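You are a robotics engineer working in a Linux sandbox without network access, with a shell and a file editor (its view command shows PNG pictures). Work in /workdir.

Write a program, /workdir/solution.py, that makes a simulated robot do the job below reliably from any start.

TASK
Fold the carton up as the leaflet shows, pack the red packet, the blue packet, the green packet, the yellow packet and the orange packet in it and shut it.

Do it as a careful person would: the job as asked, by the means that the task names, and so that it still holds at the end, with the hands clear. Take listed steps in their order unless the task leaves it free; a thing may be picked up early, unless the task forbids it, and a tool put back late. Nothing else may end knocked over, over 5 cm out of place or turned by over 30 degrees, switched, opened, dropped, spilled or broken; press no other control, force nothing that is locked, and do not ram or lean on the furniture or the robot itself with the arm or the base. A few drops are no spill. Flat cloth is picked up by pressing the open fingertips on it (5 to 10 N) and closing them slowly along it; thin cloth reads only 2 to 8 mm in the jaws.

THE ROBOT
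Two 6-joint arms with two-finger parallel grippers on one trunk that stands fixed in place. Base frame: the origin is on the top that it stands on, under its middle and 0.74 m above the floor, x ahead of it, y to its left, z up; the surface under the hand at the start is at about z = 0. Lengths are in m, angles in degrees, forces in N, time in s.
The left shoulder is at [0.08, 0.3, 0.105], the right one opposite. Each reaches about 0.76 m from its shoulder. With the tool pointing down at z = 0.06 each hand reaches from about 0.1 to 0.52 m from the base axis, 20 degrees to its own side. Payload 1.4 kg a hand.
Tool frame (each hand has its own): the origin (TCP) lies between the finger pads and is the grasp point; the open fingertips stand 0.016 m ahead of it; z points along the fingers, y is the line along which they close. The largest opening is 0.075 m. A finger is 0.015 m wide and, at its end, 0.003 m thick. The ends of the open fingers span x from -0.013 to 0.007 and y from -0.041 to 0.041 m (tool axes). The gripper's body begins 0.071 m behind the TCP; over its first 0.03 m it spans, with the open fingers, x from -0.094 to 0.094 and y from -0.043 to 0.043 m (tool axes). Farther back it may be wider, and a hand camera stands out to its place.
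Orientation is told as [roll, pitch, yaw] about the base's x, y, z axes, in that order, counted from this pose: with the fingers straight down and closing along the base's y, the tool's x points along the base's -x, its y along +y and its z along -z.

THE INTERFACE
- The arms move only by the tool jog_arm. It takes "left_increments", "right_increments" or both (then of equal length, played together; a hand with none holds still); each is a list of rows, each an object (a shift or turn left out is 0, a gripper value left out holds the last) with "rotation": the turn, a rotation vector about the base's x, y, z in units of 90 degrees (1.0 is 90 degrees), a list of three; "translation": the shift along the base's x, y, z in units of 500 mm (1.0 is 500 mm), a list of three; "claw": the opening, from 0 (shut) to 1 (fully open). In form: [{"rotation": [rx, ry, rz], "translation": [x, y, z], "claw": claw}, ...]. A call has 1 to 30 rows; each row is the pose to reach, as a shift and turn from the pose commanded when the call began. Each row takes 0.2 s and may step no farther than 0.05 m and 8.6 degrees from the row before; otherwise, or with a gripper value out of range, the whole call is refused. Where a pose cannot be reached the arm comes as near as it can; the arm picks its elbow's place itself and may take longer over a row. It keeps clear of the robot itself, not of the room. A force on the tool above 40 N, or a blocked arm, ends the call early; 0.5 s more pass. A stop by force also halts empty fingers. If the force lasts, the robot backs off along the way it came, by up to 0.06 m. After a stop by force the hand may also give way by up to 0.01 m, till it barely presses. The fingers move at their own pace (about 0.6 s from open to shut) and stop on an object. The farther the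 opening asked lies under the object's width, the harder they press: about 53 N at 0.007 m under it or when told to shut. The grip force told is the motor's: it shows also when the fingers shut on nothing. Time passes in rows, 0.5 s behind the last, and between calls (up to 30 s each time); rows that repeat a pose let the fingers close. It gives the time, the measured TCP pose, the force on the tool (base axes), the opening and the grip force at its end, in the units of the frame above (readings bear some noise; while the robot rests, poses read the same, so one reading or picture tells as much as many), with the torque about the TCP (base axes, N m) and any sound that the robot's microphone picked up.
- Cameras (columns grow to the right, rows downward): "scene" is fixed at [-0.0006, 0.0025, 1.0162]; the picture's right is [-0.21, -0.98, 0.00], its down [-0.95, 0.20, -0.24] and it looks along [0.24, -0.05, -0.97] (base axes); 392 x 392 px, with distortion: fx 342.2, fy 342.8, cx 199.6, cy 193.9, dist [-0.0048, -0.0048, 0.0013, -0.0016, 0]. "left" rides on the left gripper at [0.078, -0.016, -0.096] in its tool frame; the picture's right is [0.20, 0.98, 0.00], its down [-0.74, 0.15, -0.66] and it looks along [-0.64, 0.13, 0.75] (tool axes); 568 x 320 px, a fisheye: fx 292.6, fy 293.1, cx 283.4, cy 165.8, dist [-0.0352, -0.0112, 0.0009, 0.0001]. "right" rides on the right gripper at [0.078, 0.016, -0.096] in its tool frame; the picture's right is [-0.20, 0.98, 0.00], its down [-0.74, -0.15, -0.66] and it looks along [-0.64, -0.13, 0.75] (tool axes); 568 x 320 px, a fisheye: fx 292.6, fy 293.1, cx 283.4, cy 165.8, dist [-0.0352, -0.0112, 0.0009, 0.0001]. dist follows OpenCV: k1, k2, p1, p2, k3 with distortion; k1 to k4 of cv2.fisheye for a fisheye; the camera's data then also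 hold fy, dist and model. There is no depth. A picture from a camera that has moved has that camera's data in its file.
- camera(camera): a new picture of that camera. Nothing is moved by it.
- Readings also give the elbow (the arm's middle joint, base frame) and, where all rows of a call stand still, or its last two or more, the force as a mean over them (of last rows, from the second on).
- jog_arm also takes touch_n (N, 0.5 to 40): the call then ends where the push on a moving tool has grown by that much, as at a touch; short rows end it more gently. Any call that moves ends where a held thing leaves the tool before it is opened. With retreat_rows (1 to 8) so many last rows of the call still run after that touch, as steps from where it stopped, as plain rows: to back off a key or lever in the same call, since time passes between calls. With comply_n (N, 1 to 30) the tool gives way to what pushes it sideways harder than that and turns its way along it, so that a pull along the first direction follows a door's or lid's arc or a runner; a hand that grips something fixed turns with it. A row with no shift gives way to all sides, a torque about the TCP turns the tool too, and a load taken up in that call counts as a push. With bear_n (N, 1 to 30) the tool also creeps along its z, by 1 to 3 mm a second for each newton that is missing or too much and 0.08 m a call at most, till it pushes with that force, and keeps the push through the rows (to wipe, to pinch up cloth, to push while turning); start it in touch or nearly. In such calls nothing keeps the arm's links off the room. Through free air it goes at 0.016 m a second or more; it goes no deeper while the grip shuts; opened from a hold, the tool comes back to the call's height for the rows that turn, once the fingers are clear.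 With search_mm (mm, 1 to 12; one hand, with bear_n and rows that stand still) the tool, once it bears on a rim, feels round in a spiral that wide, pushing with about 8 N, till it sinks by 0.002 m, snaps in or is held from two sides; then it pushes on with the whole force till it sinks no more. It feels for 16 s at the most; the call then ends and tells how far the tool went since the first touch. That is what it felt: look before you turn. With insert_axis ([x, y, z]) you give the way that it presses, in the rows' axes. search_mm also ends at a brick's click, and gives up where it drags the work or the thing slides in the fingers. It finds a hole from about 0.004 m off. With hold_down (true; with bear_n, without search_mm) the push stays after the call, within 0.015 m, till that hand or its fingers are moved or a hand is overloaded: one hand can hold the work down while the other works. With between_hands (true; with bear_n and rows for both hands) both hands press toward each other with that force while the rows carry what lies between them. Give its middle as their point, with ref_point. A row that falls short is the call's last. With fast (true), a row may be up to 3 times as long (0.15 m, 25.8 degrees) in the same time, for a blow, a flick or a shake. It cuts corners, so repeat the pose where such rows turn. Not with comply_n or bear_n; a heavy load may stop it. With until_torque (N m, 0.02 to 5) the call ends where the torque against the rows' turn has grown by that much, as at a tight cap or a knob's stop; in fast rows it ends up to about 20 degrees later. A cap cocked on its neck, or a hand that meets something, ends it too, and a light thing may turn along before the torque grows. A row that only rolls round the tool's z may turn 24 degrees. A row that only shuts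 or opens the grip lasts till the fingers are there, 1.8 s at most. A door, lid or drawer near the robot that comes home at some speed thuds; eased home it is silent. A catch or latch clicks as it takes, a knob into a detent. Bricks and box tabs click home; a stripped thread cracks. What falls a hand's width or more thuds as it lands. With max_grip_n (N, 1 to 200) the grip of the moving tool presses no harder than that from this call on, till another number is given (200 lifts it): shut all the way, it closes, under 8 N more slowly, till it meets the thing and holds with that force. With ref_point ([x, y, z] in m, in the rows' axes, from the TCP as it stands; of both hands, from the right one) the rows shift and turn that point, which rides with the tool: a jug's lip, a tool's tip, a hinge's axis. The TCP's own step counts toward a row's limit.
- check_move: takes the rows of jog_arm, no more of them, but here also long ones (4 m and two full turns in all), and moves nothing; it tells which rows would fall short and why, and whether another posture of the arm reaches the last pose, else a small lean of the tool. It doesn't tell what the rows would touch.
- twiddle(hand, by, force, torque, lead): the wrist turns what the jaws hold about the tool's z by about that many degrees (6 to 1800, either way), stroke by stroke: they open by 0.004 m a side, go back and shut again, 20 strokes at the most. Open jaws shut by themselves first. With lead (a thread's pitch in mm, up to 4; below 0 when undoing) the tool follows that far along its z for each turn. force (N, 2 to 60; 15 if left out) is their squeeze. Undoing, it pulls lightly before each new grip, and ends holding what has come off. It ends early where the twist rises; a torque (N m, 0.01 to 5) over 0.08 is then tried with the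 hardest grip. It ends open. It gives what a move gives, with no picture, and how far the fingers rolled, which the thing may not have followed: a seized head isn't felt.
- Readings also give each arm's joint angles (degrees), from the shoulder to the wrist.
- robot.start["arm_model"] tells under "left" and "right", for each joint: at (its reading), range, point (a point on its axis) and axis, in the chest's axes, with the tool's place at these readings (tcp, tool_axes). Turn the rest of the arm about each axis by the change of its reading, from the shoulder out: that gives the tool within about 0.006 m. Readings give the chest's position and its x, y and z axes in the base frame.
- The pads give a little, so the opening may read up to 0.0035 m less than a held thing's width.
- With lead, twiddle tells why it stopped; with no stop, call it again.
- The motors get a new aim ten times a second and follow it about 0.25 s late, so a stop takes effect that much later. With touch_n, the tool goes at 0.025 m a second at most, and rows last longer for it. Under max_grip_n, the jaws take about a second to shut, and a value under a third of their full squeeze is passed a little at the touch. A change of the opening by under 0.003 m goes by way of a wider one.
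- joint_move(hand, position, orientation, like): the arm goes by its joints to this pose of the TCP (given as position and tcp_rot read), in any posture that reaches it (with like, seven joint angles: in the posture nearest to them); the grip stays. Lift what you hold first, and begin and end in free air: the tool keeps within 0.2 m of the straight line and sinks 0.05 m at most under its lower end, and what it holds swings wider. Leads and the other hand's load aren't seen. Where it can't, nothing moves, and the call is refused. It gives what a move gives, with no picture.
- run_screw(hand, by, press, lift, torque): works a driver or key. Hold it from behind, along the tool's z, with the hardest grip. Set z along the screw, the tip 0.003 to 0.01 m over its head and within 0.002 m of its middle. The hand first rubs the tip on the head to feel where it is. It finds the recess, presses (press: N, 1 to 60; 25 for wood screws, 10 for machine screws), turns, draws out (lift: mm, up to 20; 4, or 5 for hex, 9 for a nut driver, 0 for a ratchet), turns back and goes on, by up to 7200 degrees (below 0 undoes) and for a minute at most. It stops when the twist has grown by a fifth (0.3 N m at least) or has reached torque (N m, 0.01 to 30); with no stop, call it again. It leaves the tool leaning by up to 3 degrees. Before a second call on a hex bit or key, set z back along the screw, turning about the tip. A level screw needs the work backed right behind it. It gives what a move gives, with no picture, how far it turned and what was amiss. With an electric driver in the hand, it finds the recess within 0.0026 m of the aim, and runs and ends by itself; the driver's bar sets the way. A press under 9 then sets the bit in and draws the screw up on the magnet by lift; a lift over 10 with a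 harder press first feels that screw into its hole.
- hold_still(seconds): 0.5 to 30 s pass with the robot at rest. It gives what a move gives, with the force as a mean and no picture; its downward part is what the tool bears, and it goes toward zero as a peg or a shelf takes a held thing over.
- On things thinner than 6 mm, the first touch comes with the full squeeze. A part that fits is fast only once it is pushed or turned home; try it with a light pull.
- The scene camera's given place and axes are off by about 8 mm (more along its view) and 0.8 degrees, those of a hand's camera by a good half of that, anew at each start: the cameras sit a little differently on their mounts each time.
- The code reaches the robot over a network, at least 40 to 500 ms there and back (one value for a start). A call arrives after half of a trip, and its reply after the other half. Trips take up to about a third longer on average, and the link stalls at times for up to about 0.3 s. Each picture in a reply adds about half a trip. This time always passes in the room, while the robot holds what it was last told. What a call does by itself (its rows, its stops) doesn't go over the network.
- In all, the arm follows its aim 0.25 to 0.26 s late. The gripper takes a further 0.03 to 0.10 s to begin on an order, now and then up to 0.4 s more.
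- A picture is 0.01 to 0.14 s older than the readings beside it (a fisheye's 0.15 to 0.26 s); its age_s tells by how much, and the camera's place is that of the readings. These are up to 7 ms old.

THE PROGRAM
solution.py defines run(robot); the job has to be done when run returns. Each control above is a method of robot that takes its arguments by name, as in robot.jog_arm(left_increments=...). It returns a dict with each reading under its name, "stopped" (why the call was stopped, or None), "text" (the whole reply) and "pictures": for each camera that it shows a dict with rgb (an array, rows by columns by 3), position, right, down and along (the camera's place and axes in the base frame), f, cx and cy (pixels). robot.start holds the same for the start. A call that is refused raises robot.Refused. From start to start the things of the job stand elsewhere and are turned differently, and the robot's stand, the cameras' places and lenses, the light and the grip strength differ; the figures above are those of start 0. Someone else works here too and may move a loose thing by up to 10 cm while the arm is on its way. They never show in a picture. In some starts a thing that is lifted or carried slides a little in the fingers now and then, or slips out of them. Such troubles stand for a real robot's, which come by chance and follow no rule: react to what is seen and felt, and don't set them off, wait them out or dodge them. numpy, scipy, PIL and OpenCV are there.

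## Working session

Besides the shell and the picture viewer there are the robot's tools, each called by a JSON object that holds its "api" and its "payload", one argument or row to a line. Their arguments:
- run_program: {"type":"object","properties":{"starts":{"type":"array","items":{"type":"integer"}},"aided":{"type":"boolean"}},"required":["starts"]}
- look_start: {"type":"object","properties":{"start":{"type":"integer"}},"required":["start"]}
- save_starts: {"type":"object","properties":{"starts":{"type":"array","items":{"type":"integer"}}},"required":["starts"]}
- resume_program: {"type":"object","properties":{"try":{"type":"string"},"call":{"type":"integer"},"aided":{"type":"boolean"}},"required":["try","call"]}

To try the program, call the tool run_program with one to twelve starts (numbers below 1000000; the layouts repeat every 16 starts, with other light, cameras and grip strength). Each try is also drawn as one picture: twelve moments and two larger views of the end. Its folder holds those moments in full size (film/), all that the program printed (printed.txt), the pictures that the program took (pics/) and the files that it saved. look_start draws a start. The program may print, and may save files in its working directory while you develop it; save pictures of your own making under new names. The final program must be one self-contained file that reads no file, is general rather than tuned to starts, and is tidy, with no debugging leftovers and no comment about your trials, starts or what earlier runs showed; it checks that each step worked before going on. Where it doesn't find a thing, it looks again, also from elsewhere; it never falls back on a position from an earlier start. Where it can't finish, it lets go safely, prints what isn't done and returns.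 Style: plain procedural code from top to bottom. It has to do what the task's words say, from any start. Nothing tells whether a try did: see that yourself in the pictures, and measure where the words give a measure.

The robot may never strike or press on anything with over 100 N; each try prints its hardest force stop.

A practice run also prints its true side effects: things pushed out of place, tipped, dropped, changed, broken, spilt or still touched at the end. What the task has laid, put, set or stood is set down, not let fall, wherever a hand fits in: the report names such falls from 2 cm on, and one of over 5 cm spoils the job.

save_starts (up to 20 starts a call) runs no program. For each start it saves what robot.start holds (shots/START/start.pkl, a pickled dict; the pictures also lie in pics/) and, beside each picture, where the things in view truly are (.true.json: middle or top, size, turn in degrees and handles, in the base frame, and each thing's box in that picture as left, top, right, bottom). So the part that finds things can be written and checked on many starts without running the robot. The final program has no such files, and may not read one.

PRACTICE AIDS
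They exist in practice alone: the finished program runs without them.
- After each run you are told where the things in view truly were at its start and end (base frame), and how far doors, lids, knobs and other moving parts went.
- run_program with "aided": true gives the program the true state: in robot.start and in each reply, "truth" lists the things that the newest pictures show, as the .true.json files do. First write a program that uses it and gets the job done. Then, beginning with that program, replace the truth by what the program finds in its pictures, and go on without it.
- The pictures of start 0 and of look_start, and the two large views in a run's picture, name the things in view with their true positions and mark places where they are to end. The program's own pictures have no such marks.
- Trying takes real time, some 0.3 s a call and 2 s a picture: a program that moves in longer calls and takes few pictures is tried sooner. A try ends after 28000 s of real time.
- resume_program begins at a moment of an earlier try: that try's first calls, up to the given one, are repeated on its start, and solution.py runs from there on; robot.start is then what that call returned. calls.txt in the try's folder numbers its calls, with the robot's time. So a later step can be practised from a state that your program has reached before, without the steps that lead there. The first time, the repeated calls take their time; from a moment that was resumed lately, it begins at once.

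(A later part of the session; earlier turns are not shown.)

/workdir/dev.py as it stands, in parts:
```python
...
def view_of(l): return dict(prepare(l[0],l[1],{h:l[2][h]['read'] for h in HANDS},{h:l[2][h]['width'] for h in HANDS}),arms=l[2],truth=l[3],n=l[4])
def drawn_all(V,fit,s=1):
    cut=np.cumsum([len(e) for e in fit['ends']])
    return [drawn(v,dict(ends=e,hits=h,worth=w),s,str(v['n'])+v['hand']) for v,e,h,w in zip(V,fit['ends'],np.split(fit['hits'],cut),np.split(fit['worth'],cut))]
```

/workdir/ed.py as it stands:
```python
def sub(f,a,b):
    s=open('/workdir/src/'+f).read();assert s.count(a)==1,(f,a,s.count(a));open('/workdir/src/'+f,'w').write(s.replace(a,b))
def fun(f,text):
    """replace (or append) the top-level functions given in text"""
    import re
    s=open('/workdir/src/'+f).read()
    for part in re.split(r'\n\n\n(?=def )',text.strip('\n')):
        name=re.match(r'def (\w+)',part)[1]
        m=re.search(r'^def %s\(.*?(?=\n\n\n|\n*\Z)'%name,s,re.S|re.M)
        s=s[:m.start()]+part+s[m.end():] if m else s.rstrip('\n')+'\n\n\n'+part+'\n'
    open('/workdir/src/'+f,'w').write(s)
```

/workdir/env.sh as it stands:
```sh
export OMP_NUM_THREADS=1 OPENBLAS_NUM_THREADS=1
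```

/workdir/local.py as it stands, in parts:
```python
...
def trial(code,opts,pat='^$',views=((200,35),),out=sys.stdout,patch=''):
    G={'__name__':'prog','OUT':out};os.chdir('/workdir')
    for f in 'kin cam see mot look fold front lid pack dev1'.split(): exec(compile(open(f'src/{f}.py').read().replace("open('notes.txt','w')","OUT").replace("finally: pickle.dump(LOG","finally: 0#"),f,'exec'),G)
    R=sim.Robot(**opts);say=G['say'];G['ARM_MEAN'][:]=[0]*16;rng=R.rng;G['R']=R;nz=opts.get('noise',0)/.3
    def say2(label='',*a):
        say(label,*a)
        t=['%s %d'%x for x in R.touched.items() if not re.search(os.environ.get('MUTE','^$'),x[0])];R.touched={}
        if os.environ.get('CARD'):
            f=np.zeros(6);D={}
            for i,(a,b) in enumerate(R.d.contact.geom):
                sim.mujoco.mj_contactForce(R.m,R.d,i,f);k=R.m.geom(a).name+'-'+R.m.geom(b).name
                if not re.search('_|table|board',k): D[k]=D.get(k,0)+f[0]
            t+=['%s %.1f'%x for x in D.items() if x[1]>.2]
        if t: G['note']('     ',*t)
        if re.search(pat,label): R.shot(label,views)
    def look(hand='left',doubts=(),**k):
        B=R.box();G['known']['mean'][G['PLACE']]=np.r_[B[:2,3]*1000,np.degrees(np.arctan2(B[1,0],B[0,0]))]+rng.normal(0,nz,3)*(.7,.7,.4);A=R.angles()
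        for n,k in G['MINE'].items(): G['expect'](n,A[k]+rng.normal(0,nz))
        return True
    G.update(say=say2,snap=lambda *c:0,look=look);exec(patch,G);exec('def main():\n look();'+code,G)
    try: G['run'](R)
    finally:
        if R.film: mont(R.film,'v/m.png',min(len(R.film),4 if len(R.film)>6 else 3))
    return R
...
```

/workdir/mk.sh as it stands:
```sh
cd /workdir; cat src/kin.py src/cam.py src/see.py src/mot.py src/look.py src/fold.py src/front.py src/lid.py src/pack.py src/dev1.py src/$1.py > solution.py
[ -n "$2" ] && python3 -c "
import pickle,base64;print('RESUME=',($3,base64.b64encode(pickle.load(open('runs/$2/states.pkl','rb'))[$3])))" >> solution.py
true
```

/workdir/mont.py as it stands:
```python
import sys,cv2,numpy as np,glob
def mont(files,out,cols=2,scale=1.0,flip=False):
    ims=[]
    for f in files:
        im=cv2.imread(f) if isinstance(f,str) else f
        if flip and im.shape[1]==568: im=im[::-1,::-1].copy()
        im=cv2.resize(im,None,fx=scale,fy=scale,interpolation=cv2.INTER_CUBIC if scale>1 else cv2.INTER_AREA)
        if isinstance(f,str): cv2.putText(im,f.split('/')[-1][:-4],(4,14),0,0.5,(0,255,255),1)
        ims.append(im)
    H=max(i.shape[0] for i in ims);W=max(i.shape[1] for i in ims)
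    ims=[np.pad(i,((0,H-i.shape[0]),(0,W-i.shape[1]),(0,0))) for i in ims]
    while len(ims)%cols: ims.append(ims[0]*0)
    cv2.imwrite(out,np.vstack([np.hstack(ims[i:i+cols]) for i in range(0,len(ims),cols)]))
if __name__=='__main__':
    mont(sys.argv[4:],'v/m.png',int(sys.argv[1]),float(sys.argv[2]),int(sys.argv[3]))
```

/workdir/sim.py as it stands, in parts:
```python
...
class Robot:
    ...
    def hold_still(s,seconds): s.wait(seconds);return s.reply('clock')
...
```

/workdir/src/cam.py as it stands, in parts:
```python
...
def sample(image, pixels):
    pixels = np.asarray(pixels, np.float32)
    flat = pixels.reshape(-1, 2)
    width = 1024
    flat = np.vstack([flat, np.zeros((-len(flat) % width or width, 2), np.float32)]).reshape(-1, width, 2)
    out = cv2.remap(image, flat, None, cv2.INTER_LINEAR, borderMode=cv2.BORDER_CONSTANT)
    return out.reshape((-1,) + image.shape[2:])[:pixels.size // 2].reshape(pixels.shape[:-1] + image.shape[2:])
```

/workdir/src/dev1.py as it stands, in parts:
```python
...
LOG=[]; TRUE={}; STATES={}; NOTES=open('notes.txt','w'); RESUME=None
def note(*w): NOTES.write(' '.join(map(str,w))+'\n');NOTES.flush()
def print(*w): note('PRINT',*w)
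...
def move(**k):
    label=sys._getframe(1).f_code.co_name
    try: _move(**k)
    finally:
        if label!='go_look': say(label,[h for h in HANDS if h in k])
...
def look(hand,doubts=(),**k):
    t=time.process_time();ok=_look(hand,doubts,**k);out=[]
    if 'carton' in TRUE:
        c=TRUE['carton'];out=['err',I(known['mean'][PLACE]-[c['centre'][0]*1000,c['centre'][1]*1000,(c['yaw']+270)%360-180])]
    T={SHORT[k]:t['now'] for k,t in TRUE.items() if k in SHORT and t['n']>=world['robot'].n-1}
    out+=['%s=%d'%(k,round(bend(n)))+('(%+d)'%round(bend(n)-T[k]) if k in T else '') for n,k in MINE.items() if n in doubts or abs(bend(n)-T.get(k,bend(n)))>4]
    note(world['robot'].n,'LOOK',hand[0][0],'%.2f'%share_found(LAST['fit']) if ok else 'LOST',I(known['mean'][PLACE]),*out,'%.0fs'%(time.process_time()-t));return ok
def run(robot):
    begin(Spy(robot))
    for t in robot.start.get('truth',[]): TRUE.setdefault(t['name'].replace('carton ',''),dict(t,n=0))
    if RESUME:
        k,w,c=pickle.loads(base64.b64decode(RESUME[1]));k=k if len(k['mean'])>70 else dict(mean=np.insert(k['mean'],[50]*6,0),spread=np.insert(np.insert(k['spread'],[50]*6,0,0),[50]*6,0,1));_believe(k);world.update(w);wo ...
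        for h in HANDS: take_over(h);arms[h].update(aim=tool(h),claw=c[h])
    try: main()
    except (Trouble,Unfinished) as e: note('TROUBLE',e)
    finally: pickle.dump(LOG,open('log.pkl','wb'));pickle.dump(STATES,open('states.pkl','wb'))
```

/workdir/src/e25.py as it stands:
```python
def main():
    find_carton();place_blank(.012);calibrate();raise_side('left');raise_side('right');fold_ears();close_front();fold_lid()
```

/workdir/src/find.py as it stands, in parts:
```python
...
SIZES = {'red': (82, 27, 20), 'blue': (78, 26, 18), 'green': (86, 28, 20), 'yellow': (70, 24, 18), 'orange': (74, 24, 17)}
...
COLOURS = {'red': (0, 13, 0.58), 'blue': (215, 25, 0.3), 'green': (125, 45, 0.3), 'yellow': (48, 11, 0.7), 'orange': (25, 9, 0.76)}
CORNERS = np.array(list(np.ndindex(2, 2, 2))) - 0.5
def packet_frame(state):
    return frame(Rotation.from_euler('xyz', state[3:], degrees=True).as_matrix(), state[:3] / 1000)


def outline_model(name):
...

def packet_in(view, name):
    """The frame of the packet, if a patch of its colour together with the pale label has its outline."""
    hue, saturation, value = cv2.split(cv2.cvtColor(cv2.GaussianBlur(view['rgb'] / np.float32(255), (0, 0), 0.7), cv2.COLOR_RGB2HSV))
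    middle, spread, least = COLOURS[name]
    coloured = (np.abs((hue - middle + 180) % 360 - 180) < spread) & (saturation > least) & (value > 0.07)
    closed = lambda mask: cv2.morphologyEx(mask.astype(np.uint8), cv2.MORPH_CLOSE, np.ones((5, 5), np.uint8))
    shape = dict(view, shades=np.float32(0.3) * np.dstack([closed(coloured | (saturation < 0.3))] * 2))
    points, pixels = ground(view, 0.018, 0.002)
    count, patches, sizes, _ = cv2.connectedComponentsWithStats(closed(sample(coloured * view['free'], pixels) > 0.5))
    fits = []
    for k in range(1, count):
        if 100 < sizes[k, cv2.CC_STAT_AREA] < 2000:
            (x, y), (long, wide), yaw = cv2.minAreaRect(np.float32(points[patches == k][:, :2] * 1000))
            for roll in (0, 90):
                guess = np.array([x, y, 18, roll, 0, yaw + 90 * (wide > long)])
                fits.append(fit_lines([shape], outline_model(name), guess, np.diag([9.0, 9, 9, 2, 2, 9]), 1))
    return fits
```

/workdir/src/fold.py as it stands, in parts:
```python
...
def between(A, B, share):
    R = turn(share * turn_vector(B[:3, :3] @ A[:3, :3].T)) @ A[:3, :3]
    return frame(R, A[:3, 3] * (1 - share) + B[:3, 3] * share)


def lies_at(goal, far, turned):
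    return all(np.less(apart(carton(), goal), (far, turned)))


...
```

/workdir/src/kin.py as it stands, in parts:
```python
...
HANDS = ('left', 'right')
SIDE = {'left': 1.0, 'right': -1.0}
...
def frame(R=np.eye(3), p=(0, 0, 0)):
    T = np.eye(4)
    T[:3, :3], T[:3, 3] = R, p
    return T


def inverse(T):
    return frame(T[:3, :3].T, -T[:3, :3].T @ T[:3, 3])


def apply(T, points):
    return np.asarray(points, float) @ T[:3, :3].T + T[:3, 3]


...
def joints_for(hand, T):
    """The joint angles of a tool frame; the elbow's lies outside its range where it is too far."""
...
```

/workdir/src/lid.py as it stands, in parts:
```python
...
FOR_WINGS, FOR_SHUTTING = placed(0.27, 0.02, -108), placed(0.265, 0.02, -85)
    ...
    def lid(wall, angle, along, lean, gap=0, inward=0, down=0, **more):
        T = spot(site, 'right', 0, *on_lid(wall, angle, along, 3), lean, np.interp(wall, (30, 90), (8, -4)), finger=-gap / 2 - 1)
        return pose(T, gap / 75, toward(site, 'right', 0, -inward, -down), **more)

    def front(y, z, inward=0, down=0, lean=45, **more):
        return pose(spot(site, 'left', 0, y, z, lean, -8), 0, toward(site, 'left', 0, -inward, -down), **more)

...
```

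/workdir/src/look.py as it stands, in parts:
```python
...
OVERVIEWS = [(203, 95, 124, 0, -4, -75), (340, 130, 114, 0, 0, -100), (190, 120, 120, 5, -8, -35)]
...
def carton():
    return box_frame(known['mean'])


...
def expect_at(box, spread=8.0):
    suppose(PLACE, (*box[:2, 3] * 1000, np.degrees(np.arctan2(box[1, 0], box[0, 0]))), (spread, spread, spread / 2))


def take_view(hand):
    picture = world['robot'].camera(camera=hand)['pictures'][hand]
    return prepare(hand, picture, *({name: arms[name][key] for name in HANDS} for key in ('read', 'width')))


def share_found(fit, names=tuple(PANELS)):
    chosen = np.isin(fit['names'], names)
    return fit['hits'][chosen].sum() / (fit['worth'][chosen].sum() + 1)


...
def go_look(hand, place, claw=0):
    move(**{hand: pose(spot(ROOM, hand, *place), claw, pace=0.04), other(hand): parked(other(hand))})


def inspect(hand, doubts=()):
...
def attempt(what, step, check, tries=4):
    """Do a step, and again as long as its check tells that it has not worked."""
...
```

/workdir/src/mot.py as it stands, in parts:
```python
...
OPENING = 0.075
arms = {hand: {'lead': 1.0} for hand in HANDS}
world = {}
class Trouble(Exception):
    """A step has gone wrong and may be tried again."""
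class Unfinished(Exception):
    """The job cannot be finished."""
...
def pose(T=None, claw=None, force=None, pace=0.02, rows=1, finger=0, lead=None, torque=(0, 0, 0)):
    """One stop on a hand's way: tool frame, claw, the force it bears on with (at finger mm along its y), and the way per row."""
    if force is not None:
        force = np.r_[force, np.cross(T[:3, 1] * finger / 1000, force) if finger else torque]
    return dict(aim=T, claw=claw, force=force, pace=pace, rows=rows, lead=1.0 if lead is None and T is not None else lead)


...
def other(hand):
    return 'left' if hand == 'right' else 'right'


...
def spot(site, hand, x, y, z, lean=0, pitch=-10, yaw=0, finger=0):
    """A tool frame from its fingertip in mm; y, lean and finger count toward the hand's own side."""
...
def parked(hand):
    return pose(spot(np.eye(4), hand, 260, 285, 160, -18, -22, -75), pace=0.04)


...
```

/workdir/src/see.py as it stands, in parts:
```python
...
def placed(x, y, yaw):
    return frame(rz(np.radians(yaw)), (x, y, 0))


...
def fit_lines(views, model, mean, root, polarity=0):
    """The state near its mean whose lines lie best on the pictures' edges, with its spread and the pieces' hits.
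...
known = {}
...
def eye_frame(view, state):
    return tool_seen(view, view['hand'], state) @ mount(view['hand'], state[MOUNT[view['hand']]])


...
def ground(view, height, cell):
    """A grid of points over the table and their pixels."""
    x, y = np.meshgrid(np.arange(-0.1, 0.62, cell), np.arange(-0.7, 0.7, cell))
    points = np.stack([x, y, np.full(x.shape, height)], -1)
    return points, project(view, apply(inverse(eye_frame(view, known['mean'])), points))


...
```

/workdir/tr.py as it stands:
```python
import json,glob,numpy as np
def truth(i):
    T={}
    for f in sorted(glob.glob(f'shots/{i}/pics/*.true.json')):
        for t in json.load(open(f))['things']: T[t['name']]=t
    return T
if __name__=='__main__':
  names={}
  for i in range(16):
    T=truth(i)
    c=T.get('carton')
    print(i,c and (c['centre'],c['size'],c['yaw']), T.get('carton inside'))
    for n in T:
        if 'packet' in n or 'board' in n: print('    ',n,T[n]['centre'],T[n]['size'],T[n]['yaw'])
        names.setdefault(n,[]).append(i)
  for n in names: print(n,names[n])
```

```bash
cd /workdir && . ./env.sh; cat > t.py <<'E'
from ed import *
fun('find.py','''
def packet_in(view, name):
    """The frame of the packet, if a patch of its colour together with the pale label has its outline."""
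    hue, saturation, value = cv2.split(cv2.cvtColor(cv2.GaussianBlur(view['rgb'] / np.float32(255), (0, 0), 0.7), cv2.COLOR_RGB2HSV))
    middle, spread, least = COLOURS[name]
    coloured = (np.abs((hue - middle + 180) % 360 - 180) < spread) & (saturation > least) & (value > 0.07)
    closed = lambda mask: cv2.morphologyEx(mask.astype(np.uint8), cv2.MORPH_CLOSE, np.ones((5, 5), np.uint8))
    shape = dict(view, shades=np.float32(0.3) * np.dstack([closed(coloured | (saturation < 0.3))] * 2))
    points, pixels = ground(view, 0.018, 0.002)
    count, patches, sizes, _ = cv2.connectedComponentsWithStats(closed(sample(coloured * view['free'], pixels) > 0.5))
    best, found = 0, None
    for k in range(1, count):
        if 100 < sizes[k, cv2.CC_STAT_AREA] < 2000:
            (x, y), (long, wide), yaw = cv2.minAreaRect(np.float32(points[patches == k][:, :2] * 1000))
            ray = eye_frame(view, known['mean'])[:3, 3] * 1000 - (x, y, 18)
            root = np.diag([6.0, 6, 0, 1.5, 1.5, 8])
            root[:3, 2] = 10 * ray / ray[2]
            for roll in (0, 90):
                fit = fit_lines([shape], outline_model(name), np.array([x, y, 18, roll, 0, yaw + 90 * (wide > long)]), root, 1)
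                if fit['score'] - roll / 15 > best:
                    best, found = fit['score'] - roll / 15, fit
    return found
''')
open('src/pack.py','w').write('''

# ---------------------------------------------------------------- packing
BOARD_VIEWS = [(215, 258, 120, 0, -4, -15), (198, 380, 120, 0, -4, 30), (115, 450, 120, 0, -4, 70)]
ROW = {'red': 68, 'blue': 35, 'green': 1, 'yellow': -32, 'orange': -63}


def heading(T):
    return np.degrees(np.arctan2(T[1, 0], T[0, 0]))


def corners(name):
    """A packet's corners in mm."""
    return apply(world['packets'][name], CORNERS * SIZES[name] / 1000) * 1000


def turn_tray(goal):
    """Take the left wall and slide the open box round."""
    box = carton()
    at = lambda site, z=22: spot(site, 'left', 0, 95, z, 0, -8)
    move(left=[pose(at(box, 75), 0.45, pace=0.04), pose(at(box, 30)), pose(claw=0, rows=3), pose(rows=2)], right=parked('right'))
    move(left=[pose(at(between(box, goal, k), 30), pace=0.01) for k in np.linspace(0, 1, 7)]
         + [pose(rows=2), pose(claw=0.3, rows=3), pose(), pose(at(goal, 75))])
    expect_at(goal)


def bring_tray(goal):
    def check():
        inspect('left')
        return lies_at(goal, 0.025, 8)

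    if not lies_at(goal, 0.025, 8):
        attempt('turning the box', lambda: turn_tray(goal), check)


def sees(hand, name):
    fit = packet_in(take_view(hand), name)
    if fit:
        world['packets'][name] = packet_frame(fit['mean'])
    return bool(fit)


def over_packet(name):
    """The hand that reaches the packet, and the frame on the table under it that suits this hand's joints."""
    T = world['packets'][name]
    hand = 'left' if T[1, 3] > 0 else 'right'
    sites = [placed(*T[:2, 3], heading(T) + flip) for flip in (0, 180)]
    return hand, max(sites, key=lambda site: -abs(joints_for(hand, spot(site, hand, 0, 0, 75, 0, 0))[5]))


def hover(name):
    hand, site = over_packet(name)
    move(**{hand: pose(spot(site, hand, -10, 0, 75, 0, 0), 1, pace=0.04), other(hand): parked(other(hand))})
    return sees(hand, name)


def find_packet(name):
    """Look over the table for a packet and stop above it."""
    hands = HANDS if ROW[name] > 0 else HANDS[::-1]
    for hand, place in [(hand, place) for hand in hands for place in BOARD_VIEWS + OVERVIEWS]:
        go_look(hand, place)
        if sees(hand, name) and hover(name):
            return
    raise Unfinished(f'the {name} packet is not to be seen')


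def carry(hand, way, tight=None):
    move(tight, **{hand: way})
    if arms[hand]['width'] < 0.012:
        raise Trouble('the packet is not in the fingers')


def pack(name):
    """Take a packet by its upper half, lower it clear of the one before and slide it up to its place in the row."""
    find_packet(name)
    hand, site = over_packet(name)
    foot, top = np.percentile(corners(name)[:, 2], (20, 80))
    grasp = frame(p=(0, 0, (top - foot - 12 - 75) / 1000)) @ inverse(site) @ spot(site, hand, 0, 0, 75, 0, 0)
    at = lambda site, y, z: site @ frame(p=np.array([0, y, z]) / 1000) @ grasp
    move(0.002, **{hand: [pose(at(site, 0, foot + 30), 0.7), pose(at(site, 0, foot), pace=0.01)]})
    move(grip=25, **{hand: [pose(claw=0), pose(rows=3)]})
    width, limit = arms[hand]['width'], 78 - SIZES[name][1] / 2
    floor = lambda: carton() @ placed(0.002, 0, 0)
    entry, slot = np.clip((ROW[name] - 7, ROW[name]), -limit, limit)
    carry(hand, pose(at(site, 0, 58), pace=0.012))
    carry(hand, [pose(at(floor(), 140 * SIDE[hand], 58)), pose(at(floor(), entry, 58))])
    look([hand, other(hand)])
    carry(hand, pose(at(floor(), entry, 30), pace=0.01), 0.001)
    carry(hand, [pose(at(floor(), entry, 6), pace=0.006), pose(at(floor(), slot, 5), rows=3), pose(at(floor(), slot, 2), rows=2)])
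    move(grip=200, **{hand: [pose(claw=(width + 0.006) / OPENING), pose(rows=3)]})
    move(**{hand: [pose(at(floor(), slot, 22), pace=0.006), pose(at(floor(), slot, 65))]})
    world['packets'][name] = floor() @ placed(0, slot / 1000, 0)


def is_packed(name):
    inside = np.abs(apply(inverse(carton()), corners(name) / 1000)) < (0.066, 0.091, 0.044)
    return inside.all()


def pack_all():
    world['packets'] = {}
    bring_tray(placed(0.195, world['place'][1, 3], 0))
    for name in SIZES:
        attempt(f'packing the {name} packet', lambda: pack(name), lambda: hover(name) and is_packed(name))
''')
s=open('src/dev1.py').read()
s=s.replace("def run(robot):","""_packet_in=packet_in
def packet_in(view,name):
    f=_packet_in(view,name);t=TRUE.get(name+' packet')
    if f: note(world['robot'].n,'SEES',name,'%.2f %d'%(share_found(f,[name]),f['score']),I(f['mean']),*(['err',I([*(f['mean'][:3]-np.array(t['centre'])*1000),(f['mean'][5]-t['yaw']+90)%180-90])] if t and 'centre' in t else []))
    else: note(world['robot'].n,'SEES no',name)
    return f
def run(robot):""")
open('src/dev1.py','w').write(s)
open('src/e27.py','w').write('def main():\n    pack_all();bring_tray(FOR_SHUTTING)\n')
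E
python3 t.py; sed -i 's#src/lid.py src/pack.py#src/lid.py src/find.py src/pack.py#' mk.sh; sed -i "s#front lid pack dev1#front lid find pack dev1#" local.py; grep -n "packet" sim.py | head
```

```text
66:        if 'packet' in k: W+='<body name="%s" %s><freejoint/><geom name="%s" %s mass=".03" rgba="%s 1"/></body>'%(k,a,k,sz,dict(r='1 0 0',b='0 0 1',g='0 .7 0',y='1 1 0',o='1 .5 0')[k[0]])
```

```bash
cd /workdir && . ./env.sh; cat > t.py <<'E'
s=open('local.py').read()
s=s.replace("    G.update(say=say2","""    def sees(hand,name):
        b=R.d.body(name+' packet');G['world']['packets'][name]=G['frame'](b.xmat.reshape(3,3).copy(),b.xpos+rng.normal(0,nz*.002,3));G['note']('   ',name,(G['apply'](G['inverse'](R.box()),b.xpos)*1000).round());return True
    G.update(sees=sees,say=say2""")
open('local.py','w').write(s)
E
python3 t.py; grep -n "fold" sim.py | head -8;  MUTE='tip:.*packet' python3 local.py "world['place']=placed(0,-.02,0);pack_all();bring_tray(FOR_SHUTTING)" "dict(lay=13,box=(.272,.021,-107),fold=dict(LS=89,RS=89,LF=90,RF=90,LB=90,RB=90,F=89.4,T=80,I=99,B=24,LW=88,RW=88,P=61),mu=.7,noise=.15,seed=1)" 'pack|turn_tray' '((200,40),)' | cut -c1-150 | head -70
```

```text
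111:    def __init__(s,lay=0,box=None,offset=None,fold={},seed=0,keep=.66,stiff=3.8,noise=0,**kw):
121:        s.k0=m.jnt_stiffness[s.hj].copy();s.rest=np.array([fold.get(n,0.) for n in HINGES],float);s.top=s.rest.copy();s.par=dict(keep=keep);d.qpos[s.ha]=np.radians(s.rest)
2 turn_tray box=272,21,1,-107,0 B=19 F=90 I=99 LB=90 LF=90 LW=88 LS=91 L=-1 P=61 RB=90 RF=90 RW=88 RS=90 T=80 | l 2,95,37 e2,0,7 f-1,0,6 w2/0 | r 296,
      l_tip:LS 13
   ! 3 jog_arm PEAK 37 N
4 turn_tray box=194,-16,1,0,0 LS=90 | l 3,91,75 e2,0,0 f3,0,-6 w23/0
      l_tip:LS 86
    red [220. 205.  19.]
7 hover | l 214,197,77 e1,0,2 f-17,6,-5 w75/0 | r 67,-268,160 e1,1,0 f4,-4,8 w75/0
    red [220. 205.  19.]Traceback (most recent call last):
  File "/workdir/local.py", line 31, in <module>
    t=time.time();R=trial(sys.argv[1],eval(sys.argv[2]),*sys.argv[3:4],*map(eval,sys.argv[4:5]));print('%.0f s in %.0f s'%(R.d.time,time.time()-t))
                    ~~~~~^^^^^^^^^^^^^^^^^^^^^^^^^^^^^^^^^^^^^^^^^^^^^^^^^^^^^^^^^^^^^^^^^^^^^^^
  File "/workdir/local.py", line 26, in trial
    try: G['run'](R)
         ~~~~~~~~^^^
  File "dev1", line 62, in run
  File "<string>", line 2, in main
  File "pack", line 104, in pack_all
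  File "look", line 117, in attempt
  File "pack", line 104, in <lambda>
  File "pack", line 80, in pack
TypeError: move() takes 0 positional arguments but 1 was given
```

```bash
cd /workdir && . ./env.sh; sed -i 's/move(0.002, /move(tight=0.002, /; s/move(tight, \*\*/move(tight=tight, **/' src/pack.py;  MUTE='tip:.*packet' python3 local.py "world['place']=placed(0,-.02,0);pack_all();bring_tray(FOR_SHUTTING)" "dict(lay=13,box=(.272,.021,-107),fold=dict(LS=89,RS=89,LF=90,RF=90,LB=90,RB=90,F=89.4,T=80,I=99,B=28,LW=88,RW=88,P=61),mu=.7,noise=.15,seed=1)" '^pack|turn_tray' '((200,40),)' | cut -c1-110 | grep -v hover | tail -n +5 | awk 'NR<24||!/carry|pack /'
```

```text
    red [221. 203.  19.]
    red [221. 203.  19.]
8 pack | l 223,200,17 e0,-1,1 f-1,-2,7 w52/0
9 pack | l 223,200,17 e0,-1,1 f-1,-1,7 w27/0
10 carry | l 223,200,66 e0,-1,0 f0,-2,-7 w27/0
11 carry | l 1,60,67 e-1,-1,1 f-6,13,-4 w27/0
13 carry | l 2,61,38 e0,0,0 f-5,12,-1 w27/0
14 carry | l 3,65,11 e0,1,1 f0,-3,7 w27/0
15 pack | l 3,65,10 e1,1,0 f-1,-2,6 w33/0
16 pack | l 4,65,73 e1,0,0 f-1,-2,-6 w33/0
    red [ 4. 65. 13.]
    blue [195. 279.  18.]
    blue [195. 279.  18.]
20 pack | l 197,279,16 e0,0,1 f-1,-2,7 w52/0
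21 pack | l 197,279,16 e0,0,1 f-1,-2,7 w26/0
22 carry | l 197,279,64 e0,-1,0 f1,-2,-7 w26/0
23 carry | l 1,27,65 e-1,-1,1 f-6,14,-4 w26/0
25 carry | l 3,29,36 e0,0,0 f-8,11,-1 w26/0
26 carry box=194,-14,1,1,0 | l 4,33,10 e1,-1,2 f2,-7,8 w26/0
27 pack | l 4,35,7 e1,1,-1 f0,-3,5 w32/0
28 pack | l 4,35,71 e1,0,0 f-1,-2,-6 w32/0
    blue [ 3. 33. 12.]
    green [122. 245.  19.]
    green [122. 245.  19.]
    green [ 0. -2. 13.]
    yellow [  -2. -419.   18.]
    yellow [  -3. -419.   18.]
    yellow [ -2. -34.  12.]
    orange [  83. -407.   17.]
    orange [  83. -407.   17.]
    orange [  4. -63.  12.]
67 turn_tray box=196,-18,1,2,0 LS=89 | l -2,97,30 e-1,-2,0 f1,2,7 w2/0 | r 54,-269,160 e-1,0,0 f1,6,-7 w75/0
      l_tip:LS 67
   ! 68 jog_arm PEAK 38 N
69 turn_tray box=259,20,1,-86,0 LS=90 | l 2,99,75 e3,-2,0 f-1,0,-6 w22/0
      l_tip:LS 103 l_fin:LS 36
165 s in 40 s
```

```bash
cd /workdir && . ./env.sh; sed -i "s/spot(site, 'left', 0, 95, z, 0, -8)/spot(site, 'left', 0, 97, z, 0, -8)/" src/pack.py; sh mk.sh e27 058_start13 183
```

```text
Traceback (most recent call last):
  File "<string>", line 2, in <module>
    import pickle,base64;print('RESUME=',(183,base64.b64encode(pickle.load(open('runs/058_start13/states.pkl','rb'))[183])))
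                                                               ~~~~~~~~~~~~~~~~~~~~~~~~~~~~~~~~~~~~~~~~~~~~~~~~~~~~~^^^^^
KeyError: 183
```

{"api": "resume_program", "payload": {
  "try": "058_start13",
  "call": 183,
  "aided": true
}}

```text
start 13: the program crashed; ended at 620 s after 1 calls; force stops 0; side effects: none; picture: runs/059_start13/film.png
truly, at the start (base frame, m): carton middle [0.177, -0.131, 0.002], turned -98.0 degrees; red packet middle [0.413, 0.19, 0.019], turned -113.0 degrees; carton inside top [0.179, -0.131, 0.003], turned -98.0 degrees; blue packet middle [0.386, 0.267, 0.018], turned -113.0 degrees; green packet middle [0.312, 0.233, 0.019], turned -113.0 degrees; yellow packet middle [0.203, -0.433, 0.018], turned 74.0 degrees; orange packet middle [0.291, -0.418, 0.018], turned 74.0 degrees; left order board middle [0.374, 0.239, 0.005], turned 157.0 degrees; right order board middle [0.247, -0.425, 0.005], turned -16.0 degrees; carton right back ear middle [0.25, -0.26, 0.002], turned to 0.0 degrees (shut 90.0, open 0.0); carton right side middle [0.162, -0.249, 0.002], turned to 0.0 degrees (shut 90.0, open 0.0); orange t-shirt middle [0.411, 0.579, 0.035], its own corners (two of the hem, then the upper outer ends) [[0.383, 0.545, 0.006], [0.394, 0.603, 0.005], [0.379, 0.665, 0.005], [0.448, 0.531, 0.005]], the middle of its top edge [0.427, 0.635, 0.026], 20% lying open; blue washing tub middle [0.4, 0.58, 0.035], turned -90.0 degrees; carton right lid wing middle [0.338, -0.261, 0.002], turned to 0.0 degrees (shut 90.0, open 0.0); carton right front ear middle [0.071, -0.237, 0.002], turned to -0.0 degrees (shut 90.0, open 0.0); carton left back ear middle [0.281, -0.024, 0.002], turned to 0.0 degrees (shut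 90.0, open 0.0)
truly, at the end (base frame, m): carton middle [0.269, 0.023, 0.002], turned 164.0 degrees; red packet middle [0.413, 0.191, 0.019], turned -113.0 degrees; carton inside top [0.269, 0.022, 0.003], turned 164.0 degrees; blue packet middle [0.386, 0.268, 0.018], turned -113.0 degrees; green packet middle [0.312, 0.234, 0.019], turned -113.0 degrees; orange packet middle [0.291, -0.418, 0.018], turned 74.0 degrees; carton lid flap middle [0.209, -0.19, 0.087], turned to 62.1 degrees (shut 90.0, open 0.0); carton wall top middle [0.287, 0.084, 0.047], turned to 79.9 degrees (shut 90.0, open 0.0); carton right side middle [0.176, 0.05, 0.024], turned to 88.8 degrees (shut 90.0, open 0.0); carton left lid wing middle [0.314, -0.156, 0.061], turned to 91.0 degrees (shut 90.0, open 0.0); carton front wall middle [0.288, 0.088, 0.024], turned to 89.4 degrees (shut 90.0, open 0.0); carton inner wall middle [0.286, 0.081, 0.026], turned to 99.0 degrees (shut 90.0, open 0.0); carton lid middle [0.224, -0.135, 0.044], turned to -0.2 degrees (shut 90.0, open 0.0); right order board middle [0.247, -0.425, 0.005], turned -16.0 degrees; carton right back ear middle [0.183, -0.019, 0.024], turned to 88.8 degrees (shut 90.0, open 0.0); carton right lid wing middle [0.135, -0.105, 0.061], turned to 83.4 degrees (shut 90.0, open 0.0)
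truly, parts that move: carton right back ear turns from 90 (shut) to 0 (open) degrees: 0 at the start, -45.7 to 153.4 on the way, 88.8 at the end; carton right side turns from 90 (shut) to 0 (open) degrees: 0 at the start, 0 to 151.1 on the way, 88.8 at the end; carton right lid wing turns from 90 (shut) to 0 (open) degrees: 0 at the start, 0 to 144.9 on the way, 83.4 at the end; carton right front ear turns from 90 (shut) to 0 (open) degrees: -0 at the start, -45.8 to 152.2 on the way, 89.6 at the end; carton left back ear turns from 90 (shut) to 0 (open) degrees: 0 at the start, -44.3 to 153.7 on the way, 89.1 at the end; carton left side turns from 90 (shut) to 0 (open) degrees: 0 at the start, 0 to 150.8 on the way, 88.8 at the end; carton left front ear turns from 90 (shut) to 0 (open) degrees: -0 at the start, -44.3 to 154.6 on the way, 89.6 at the end; carton back wall turns from 90 (shut) to 0 (open) degrees: -0 at the start, -0.9 to 43.4 on the way, 43.4 at the end
Traceback (most recent call last):
  File "solution.py", line 1438, in run
    try: main()
         ~~~~^^
  File "solution.py", line 1442, in main
    pack_all();bring_tray(FOR_SHUTTING)
    ~~~~~~~~^^
  File "solution.py", line 1374, in pack_all
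    bring_tray(placed(0.195, world['place'][1, 3], 0))
                             ~~~~~^^^^^^^^^
KeyError: 'place'
```

```bash
cd /workdir && . ./env.sh; cat > mk.sh <<'E'
cd /workdir; cat src/kin.py src/cam.py src/see.py src/mot.py src/look.py src/fold.py src/front.py src/lid.py src/find.py src/pack.py src/dev1.py src/$1.py > solution.py
[ -n "$2" ] && python3 -c "
import pickle,base64;S=pickle.load(open('runs/$2/states.pkl','rb'));print('RESUME=',($3,base64.b64encode(S[min($3,max(S))])))" >> solution.py
true
E
python3 - <<'E'
from ed import *
sub('dev1.py',"finally: pickle.dump(LOG","finally: pickle.dump(LOG,open('log.pkl','wb'));world['robot'].hold_still(seconds=.5);pickle.dump(LOG")
sub('dev1.py',"world['robot'].hold_still(seconds=.5);pickle.dump(LOG,open('log.pkl','wb'));","world['robot'].hold_still(seconds=.5);")
open('src/e27.py','w').write("def main():\n    inspect('left',['back','flap']);pack_all();bring_tray(FOR_SHUTTING)\n")
E
sh mk.sh e27 058_start13 183
```

```text
(no output)
```

{"api": "resume_program", "payload": {
  "try": "058_start13",
  "call": 183,
  "aided": true
}}

```text
start 13: the program ran to its end; ended at 862 s after 122 calls; force stops 0; side effects: none; picture: runs/060_start13/film.png
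truly, at the start (base frame, m): carton middle [0.177, -0.131, 0.002], turned -98.0 degrees; red packet middle [0.413, 0.19, 0.019], turned -113.0 degrees; carton inside top [0.179, -0.131, 0.003], turned -98.0 degrees; blue packet middle [0.386, 0.267, 0.018], turned -113.0 degrees; green packet middle [0.312, 0.233, 0.019], turned -113.0 degrees; yellow packet middle [0.203, -0.433, 0.018], turned 74.0 degrees; orange packet middle [0.291, -0.418, 0.018], turned 74.0 degrees; left order board middle [0.374, 0.239, 0.005], turned 157.0 degrees; right order board middle [0.247, -0.425, 0.005], turned -16.0 degrees; carton right back ear middle [0.25, -0.26, 0.002], turned to 0.0 degrees (shut 90.0, open 0.0); carton right side middle [0.162, -0.249, 0.002], turned to 0.0 degrees (shut 90.0, open 0.0); orange t-shirt middle [0.411, 0.579, 0.035], its own corners (two of the hem, then the upper outer ends) [[0.383, 0.545, 0.006], [0.394, 0.603, 0.005], [0.379, 0.665, 0.005], [0.448, 0.531, 0.005]], the middle of its top edge [0.427, 0.635, 0.026], 20% lying open; blue washing tub middle [0.4, 0.58, 0.035], turned -90.0 degrees; carton right lid wing middle [0.338, -0.261, 0.002], turned to 0.0 degrees (shut 90.0, open 0.0); carton right front ear middle [0.071, -0.237, 0.002], turned to -0.0 degrees (shut 90.0, open 0.0); carton left back ear middle [0.281, -0.024, 0.002], turned to 0.0 degrees (shut 90.0, open 0.0)
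truly, at the end (base frame, m): carton middle [0.268, 0.023, 0.002], turned -174.0 degrees; red packet middle [0.34, 0.034, 0.013], turned 97.0 degrees; carton inside top [0.268, 0.021, 0.003], turned -174.0 degrees; blue packet middle [0.313, 0.027, 0.012], turned 95.0 degrees; green packet middle [0.27, 0.028, 0.013], turned 96.0 degrees; yellow packet middle [0.241, 0.021, 0.012], turned 96.0 degrees; orange packet middle [0.204, 0.017, 0.012], turned 97.0 degrees; carton lid flap middle [0.292, -0.196, 0.089], turned to 62.0 degrees (shut 90.0, open 0.0); carton wall top middle [0.261, 0.086, 0.047], turned to 80.0 degrees (shut 90.0, open 0.0); carton front wall middle [0.26, 0.09, 0.024], turned to 89.4 degrees (shut 90.0, open 0.0); carton inner wall middle [0.261, 0.083, 0.026], turned to 98.9 degrees (shut 90.0, open 0.0); carton right lid wing middle [0.192, -0.146, 0.062], turned to 83.3 degrees (shut 90.0, open 0.0); carton lid middle [0.286, -0.14, 0.046], turned to -0.7 degrees (shut 90.0, open 0.0); carton right side middle [0.171, 0.012, 0.024], turned to 88.6 degrees (shut 90.0, open 0.0); right order board middle [0.247, -0.425, 0.005], turned -16.0 degrees; carton left lid wing middle [0.376, -0.125, 0.062], turned to 90.9 degrees (shut 90.0, open 0.0)
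truly, parts that move: carton right back ear turns from 90 (shut) to 0 (open) degrees: 0 at the start, 0 to 88.8 on the way, 88.8 at the end; carton right side turns from 90 (shut) to 0 (open) degrees: 0 at the start, 0 to 88.8 on the way, 88.6 at the end; carton right lid wing turns from 90 (shut) to 0 (open) degrees: 0 at the start, 0 to 83.4 on the way, 83.3 at the end; carton right front ear turns from 90 (shut) to 0 (open) degrees: -0 at the start, -0 to 89.6 on the way, 89.6 at the end; carton left back ear turns from 90 (shut) to 0 (open) degrees: 0 at the start, 0 to 89.1 on the way, 89.1 at the end; carton lid flap turns from 90 (shut) to 0 (open) degrees: 62.1 at the start, 62 to 62.1 on the way, 62 at the end; carton wall top turns from 90 (shut) to 0 (open) degrees: 79.9 at the start, 79.9 to 80 on the way, 80 at the end; carton left lid wing turns from 90 (shut) to 0 (open) degrees: 91 at the start, 90.9 to 91 on the way, 90.9 at the end
```

```bash
cd /workdir; cut -c1-130 runs/060_start13/notes.txt | grep -v hover
```

```text
189 LOOK l 0.67 271,18,-106 err 2,-5,0 T=74(-6) B=24 P=61(-2) 3s
190 turn_tray box=268,24,2,254,0 B=24 F=89 I=99 LB=89 LW=91 LS=89 P=62 RB=89 RS=89 T=80 red=413,191,19,-113,0 blu=386,268,18,-113,
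192 turn_tray box=196,-20,2,0,0 B=25 LS=90 | l 0,90,75 e1,0,0 f2,1,-3 w22/0
195 LOOK l 0.75 196,-25,0 err 0,-5,0 1s
197 SEES no red
199 SEES red 0.60 5 424,178,2,0,0,65 err 11,-13,-17,-2
201 SEES red 0.89 34 411,182,9,1,0,65 err -2,-9,-10,-2
202 pack | l 214,203,7 e-2,1,0 f0,0,2 w53/0
203 pack red=409,193,19,-113,0 | l 214,203,6 e-1,1,-2 f0,1,5 w26/26
204 carry red=411,193,77,-113,0 | l 216,203,65 e1,1,-1 f1,0,-2 w26/26
205 carry red=195,39,74,-178,0 | l -2,53,66 e-4,-3,0 f-2,4,-2 w26/26
207 LOOK l 0.67 194,-26,0 err -2,-6,0 1s
211 carry red=196,42,45,-179,1 | l 0,55,37 e0,0,-1 f0,0,-2 w26/26
212 carry red=193,48,18,-179,1 | l -1,60,9 e-1,2,-1 f0,-1,3 w26/26
213 pack box=196,-16,2,1,0 red=193,46,13,178,0 | l 0,56,9 e-1,2,-1 f0,-1,1 w32/0
214 pack | l 2,55,73 e1,1,0 f0,1,-3 w32/0
216 SEES red 0.88 33 198,42,6,0,0,177 err 5,-4,-7,-1
218 SEES no blue
220 SEES blue 0.83 15 387,260,12,0,-1,68 err 1,-8,-6,1
222 SEES blue 0.91 36 388,255,15,0,0,65 err 2,-13,-3,-2
223 pack | l 196,268,12 e-2,0,0 f0,0,1 w52/0
224 pack blu=385,268,18,-113,0 | l 196,268,11 e-1,0,-1 f0,0,4 w25/26
225 carry blu=387,268,70,-113,1 | l 197,268,64 e-1,0,0 f-1,0,-4 w25/26
226 carry blu=196,5,64,-179,0 | l -4,15,64 e-4,-3,0 f-3,4,-1 w25/26
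228 LOOK l 0.68 194,-21,0 err -2,-5,-1 1s
232 carry blu=198,15,34,-179,2 | l -1,25,35 e-2,2,-1 f0,2,-2 w25/25
233 carry red=193,49,13,180,0 blu=197,18,12,-179,0 | l 0,27,12 e-1,-3,4 f1,-2,4 w25/25
234 pack box=196,-15,2,1,0 red=193,57,13,-179,0 | l -2,28,10 e-2,-1,2 f0,-1,2 w31/0
235 pack | l 0,28,72 e-1,-1,1 f-1,0,-2 w31/0
237 SEES blue 0.82 29 197,13,14,1,-1,180 err 0,-5,2,-1
239 SEES green 0.79 8 324,224,5,0,0,66 err 12,-10,-14,-1
241 SEES green 0.88 35 316,230,8,1,0,66 err 4,-4,-11,-1
245 pack | l 122,242,6 e-2,-1,0 f-6,1,2 w53/0
246 pack gre=309,235,19,-113,0 | l 122,241,7 e-2,-2,0 f-3,1,1 w28/12
247 carry gre=310,234,77,-113,0 | l 122,241,66 e-2,-2,0 f1,1,-3 w27/21
248 carry gre=190,-24,74,-179,0 | l -4,-14,66 e-4,-2,0 f-3,6,-1 w27/21
250 LOOK l 0.65 195,-20,0 err -1,-5,-1 1s
254 carry gre=192,-21,45,-179,1 | l 3,-11,38 e2,0,0 f0,1,-3 w27/20
255 carry blu=197,21,12,-179,0 gre=191,-11,14,-179,2 | l 1,-2,6 e0,2,-4 f0,-3,2 w27/21
256 pack red=193,58,13,-179,0 blu=197,30,12,180,0 gre=191,-11,13,-179,0 | l 2,-2,6 e1,2,-4 f1,-2,0 w33/0
257 pack gre=191,-12,13,-180,0 | l 4,-3,73 e3,1,0 f0,0,-3 w33/0
259 SEES green 0.77 29 193,-15,14,0,0,180 err 2,-3,1,0
261 SEES yellow 0.76 15 204,-443,14,0,0,74 err 1,-10,-4,0
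263 SEES yellow 0.77 23 203,-439,20,-1,0,74 err 0,-6,2,0
264 pack | r -2,-423,16 e-2,0,-1 f0,0,2 w52/0
265 pack yel=201,-433,18,71,0 | r -2,-424,16 e-2,0,-1 f1,1,7 w23/26
266 carry yel=203,-435,65,71,0 | r 0,-425,64 e0,-1,0 f2,0,-3 w23/25
267 carry yel=195,-56,66,178,2 | r 1,-45,63 e0,0,-1 f-2,-3,-2 w23/26
269 LOOK r 0.63 196,-19,1 err 0,-4,0 1s
273 carry yel=196,-54,38,179,2 | r 2,-43,36 e0,0,0 f0,-1,-3 w23/25
274 carry yel=195,-53,13,179,2 | r 1,-40,10 e0,-3,2 f1,-1,5 w23/26
275 pack yel=195,-53,12,179,0 | r 1,-37,8 e0,-1,0 f0,-1,3 w29/0
276 pack yel=196,-49,12,-179,0 | r 3,-35,71 e2,1,0 f0,-1,-2 w29/0
278 SEES yellow 0.76 22 200,-54,7,-1,0,181 err 4,-5,-5,0
280 SEES orange 0.71 13 293,-424,13,0,0,75 err 2,-6,-5,1
282 SEES orange 0.58 14 294,-421,17,-1,0,74 err 3,-3,-1,0
284 pack | r 89,-408,13 e-2,0,-1 f0,0,2 w52/0
285 pack ora=293,-418,18,72,0 | r 91,-408,12 e0,0,-1 f-1,0,2 w25/0
286 carry ora=293,-419,67,72,0 | r 91,-407,63 e0,0,0 f1,1,-2 w23/21
287 carry ora=191,-80,69,-180,0 | r -4,-67,64 e-5,3,1 f-2,-4,-2 w23/21
289 LOOK r 0.65 195,-18,0 err -1,-3,-1 RB=85(-4) 1s
293 carry ora=197,-81,40,-180,2 | r 1,-69,35 e0,0,0 f2,-1,-3 w23/21
294 carry ora=196,-81,13,-180,2 | r 0,-66,7 e-1,-1,0 f1,-1,3 w23/21
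295 pack box=196,-16,2,0,0 red=193,57,13,-179,0 blu=197,30,12,179,0 gre=192,-13,13,-180,0 yel=196,-42,12,180,0 ora=196,-81,12,180,
296 pack ora=196,-80,12,-180,0 | r 3,-64,70 e1,1,0 f1,-1,-3 w31/0
298 SEES orange 0.73 20 197,-84,9,0,0,180 err 1,-4,-3,0
299 turn_tray box=197,-12,2,1,0 red=193,61,13,-179,0 blu=198,33,12,-180,0 gre=193,-9,13,-179,0 yel=198,-38,12,-179,0 ora=198,-76,1
301 turn_tray box=268,23,2,-84,0 red=340,34,13,97,0 blu=313,27,12,95,0 gre=270,28,13,96,0 yel=241,21,12,96,0 ora=204,17,12,97,0 | 
304 LOOK l 0.63 270,20,-84 err 2,-3,0 T=73(-7) I=104(+5) 1s
```

```bash
cd /workdir && . ./env.sh; cat > t44.py <<'E'
from dev import *
exec(open('src/find.py').read().replace("    points, pixels = ground","    global SHAPE;SHAPE=shape\n    points, pixels = ground"))
L={l[4]:l for l in pickle.load(open(f'runs/{sys.argv[1]}/log.pkl','rb'))};out=[]
for a in sys.argv[2:]:
    n,name=a.split(':');l=L[int(n)];known.update(pickle.loads(l[5])[0]);v=view_of(l);f=packet_in(v,name)
    out.append(drawn_all([v],f)[0] if f else v['rgb'][::-1,::-1,::-1].copy())
    out.append(np.dstack([(SHAPE['shades'][::-1,::-1,0]*600+v['free'][::-1,::-1]*60).astype(np.uint8)]*3))
mont(out,'v/m.png',2)
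E
python3 t44.py 060_start13 201:red 241:green 282:orange 298:orange 288:orange
```

```text
(no output)
```

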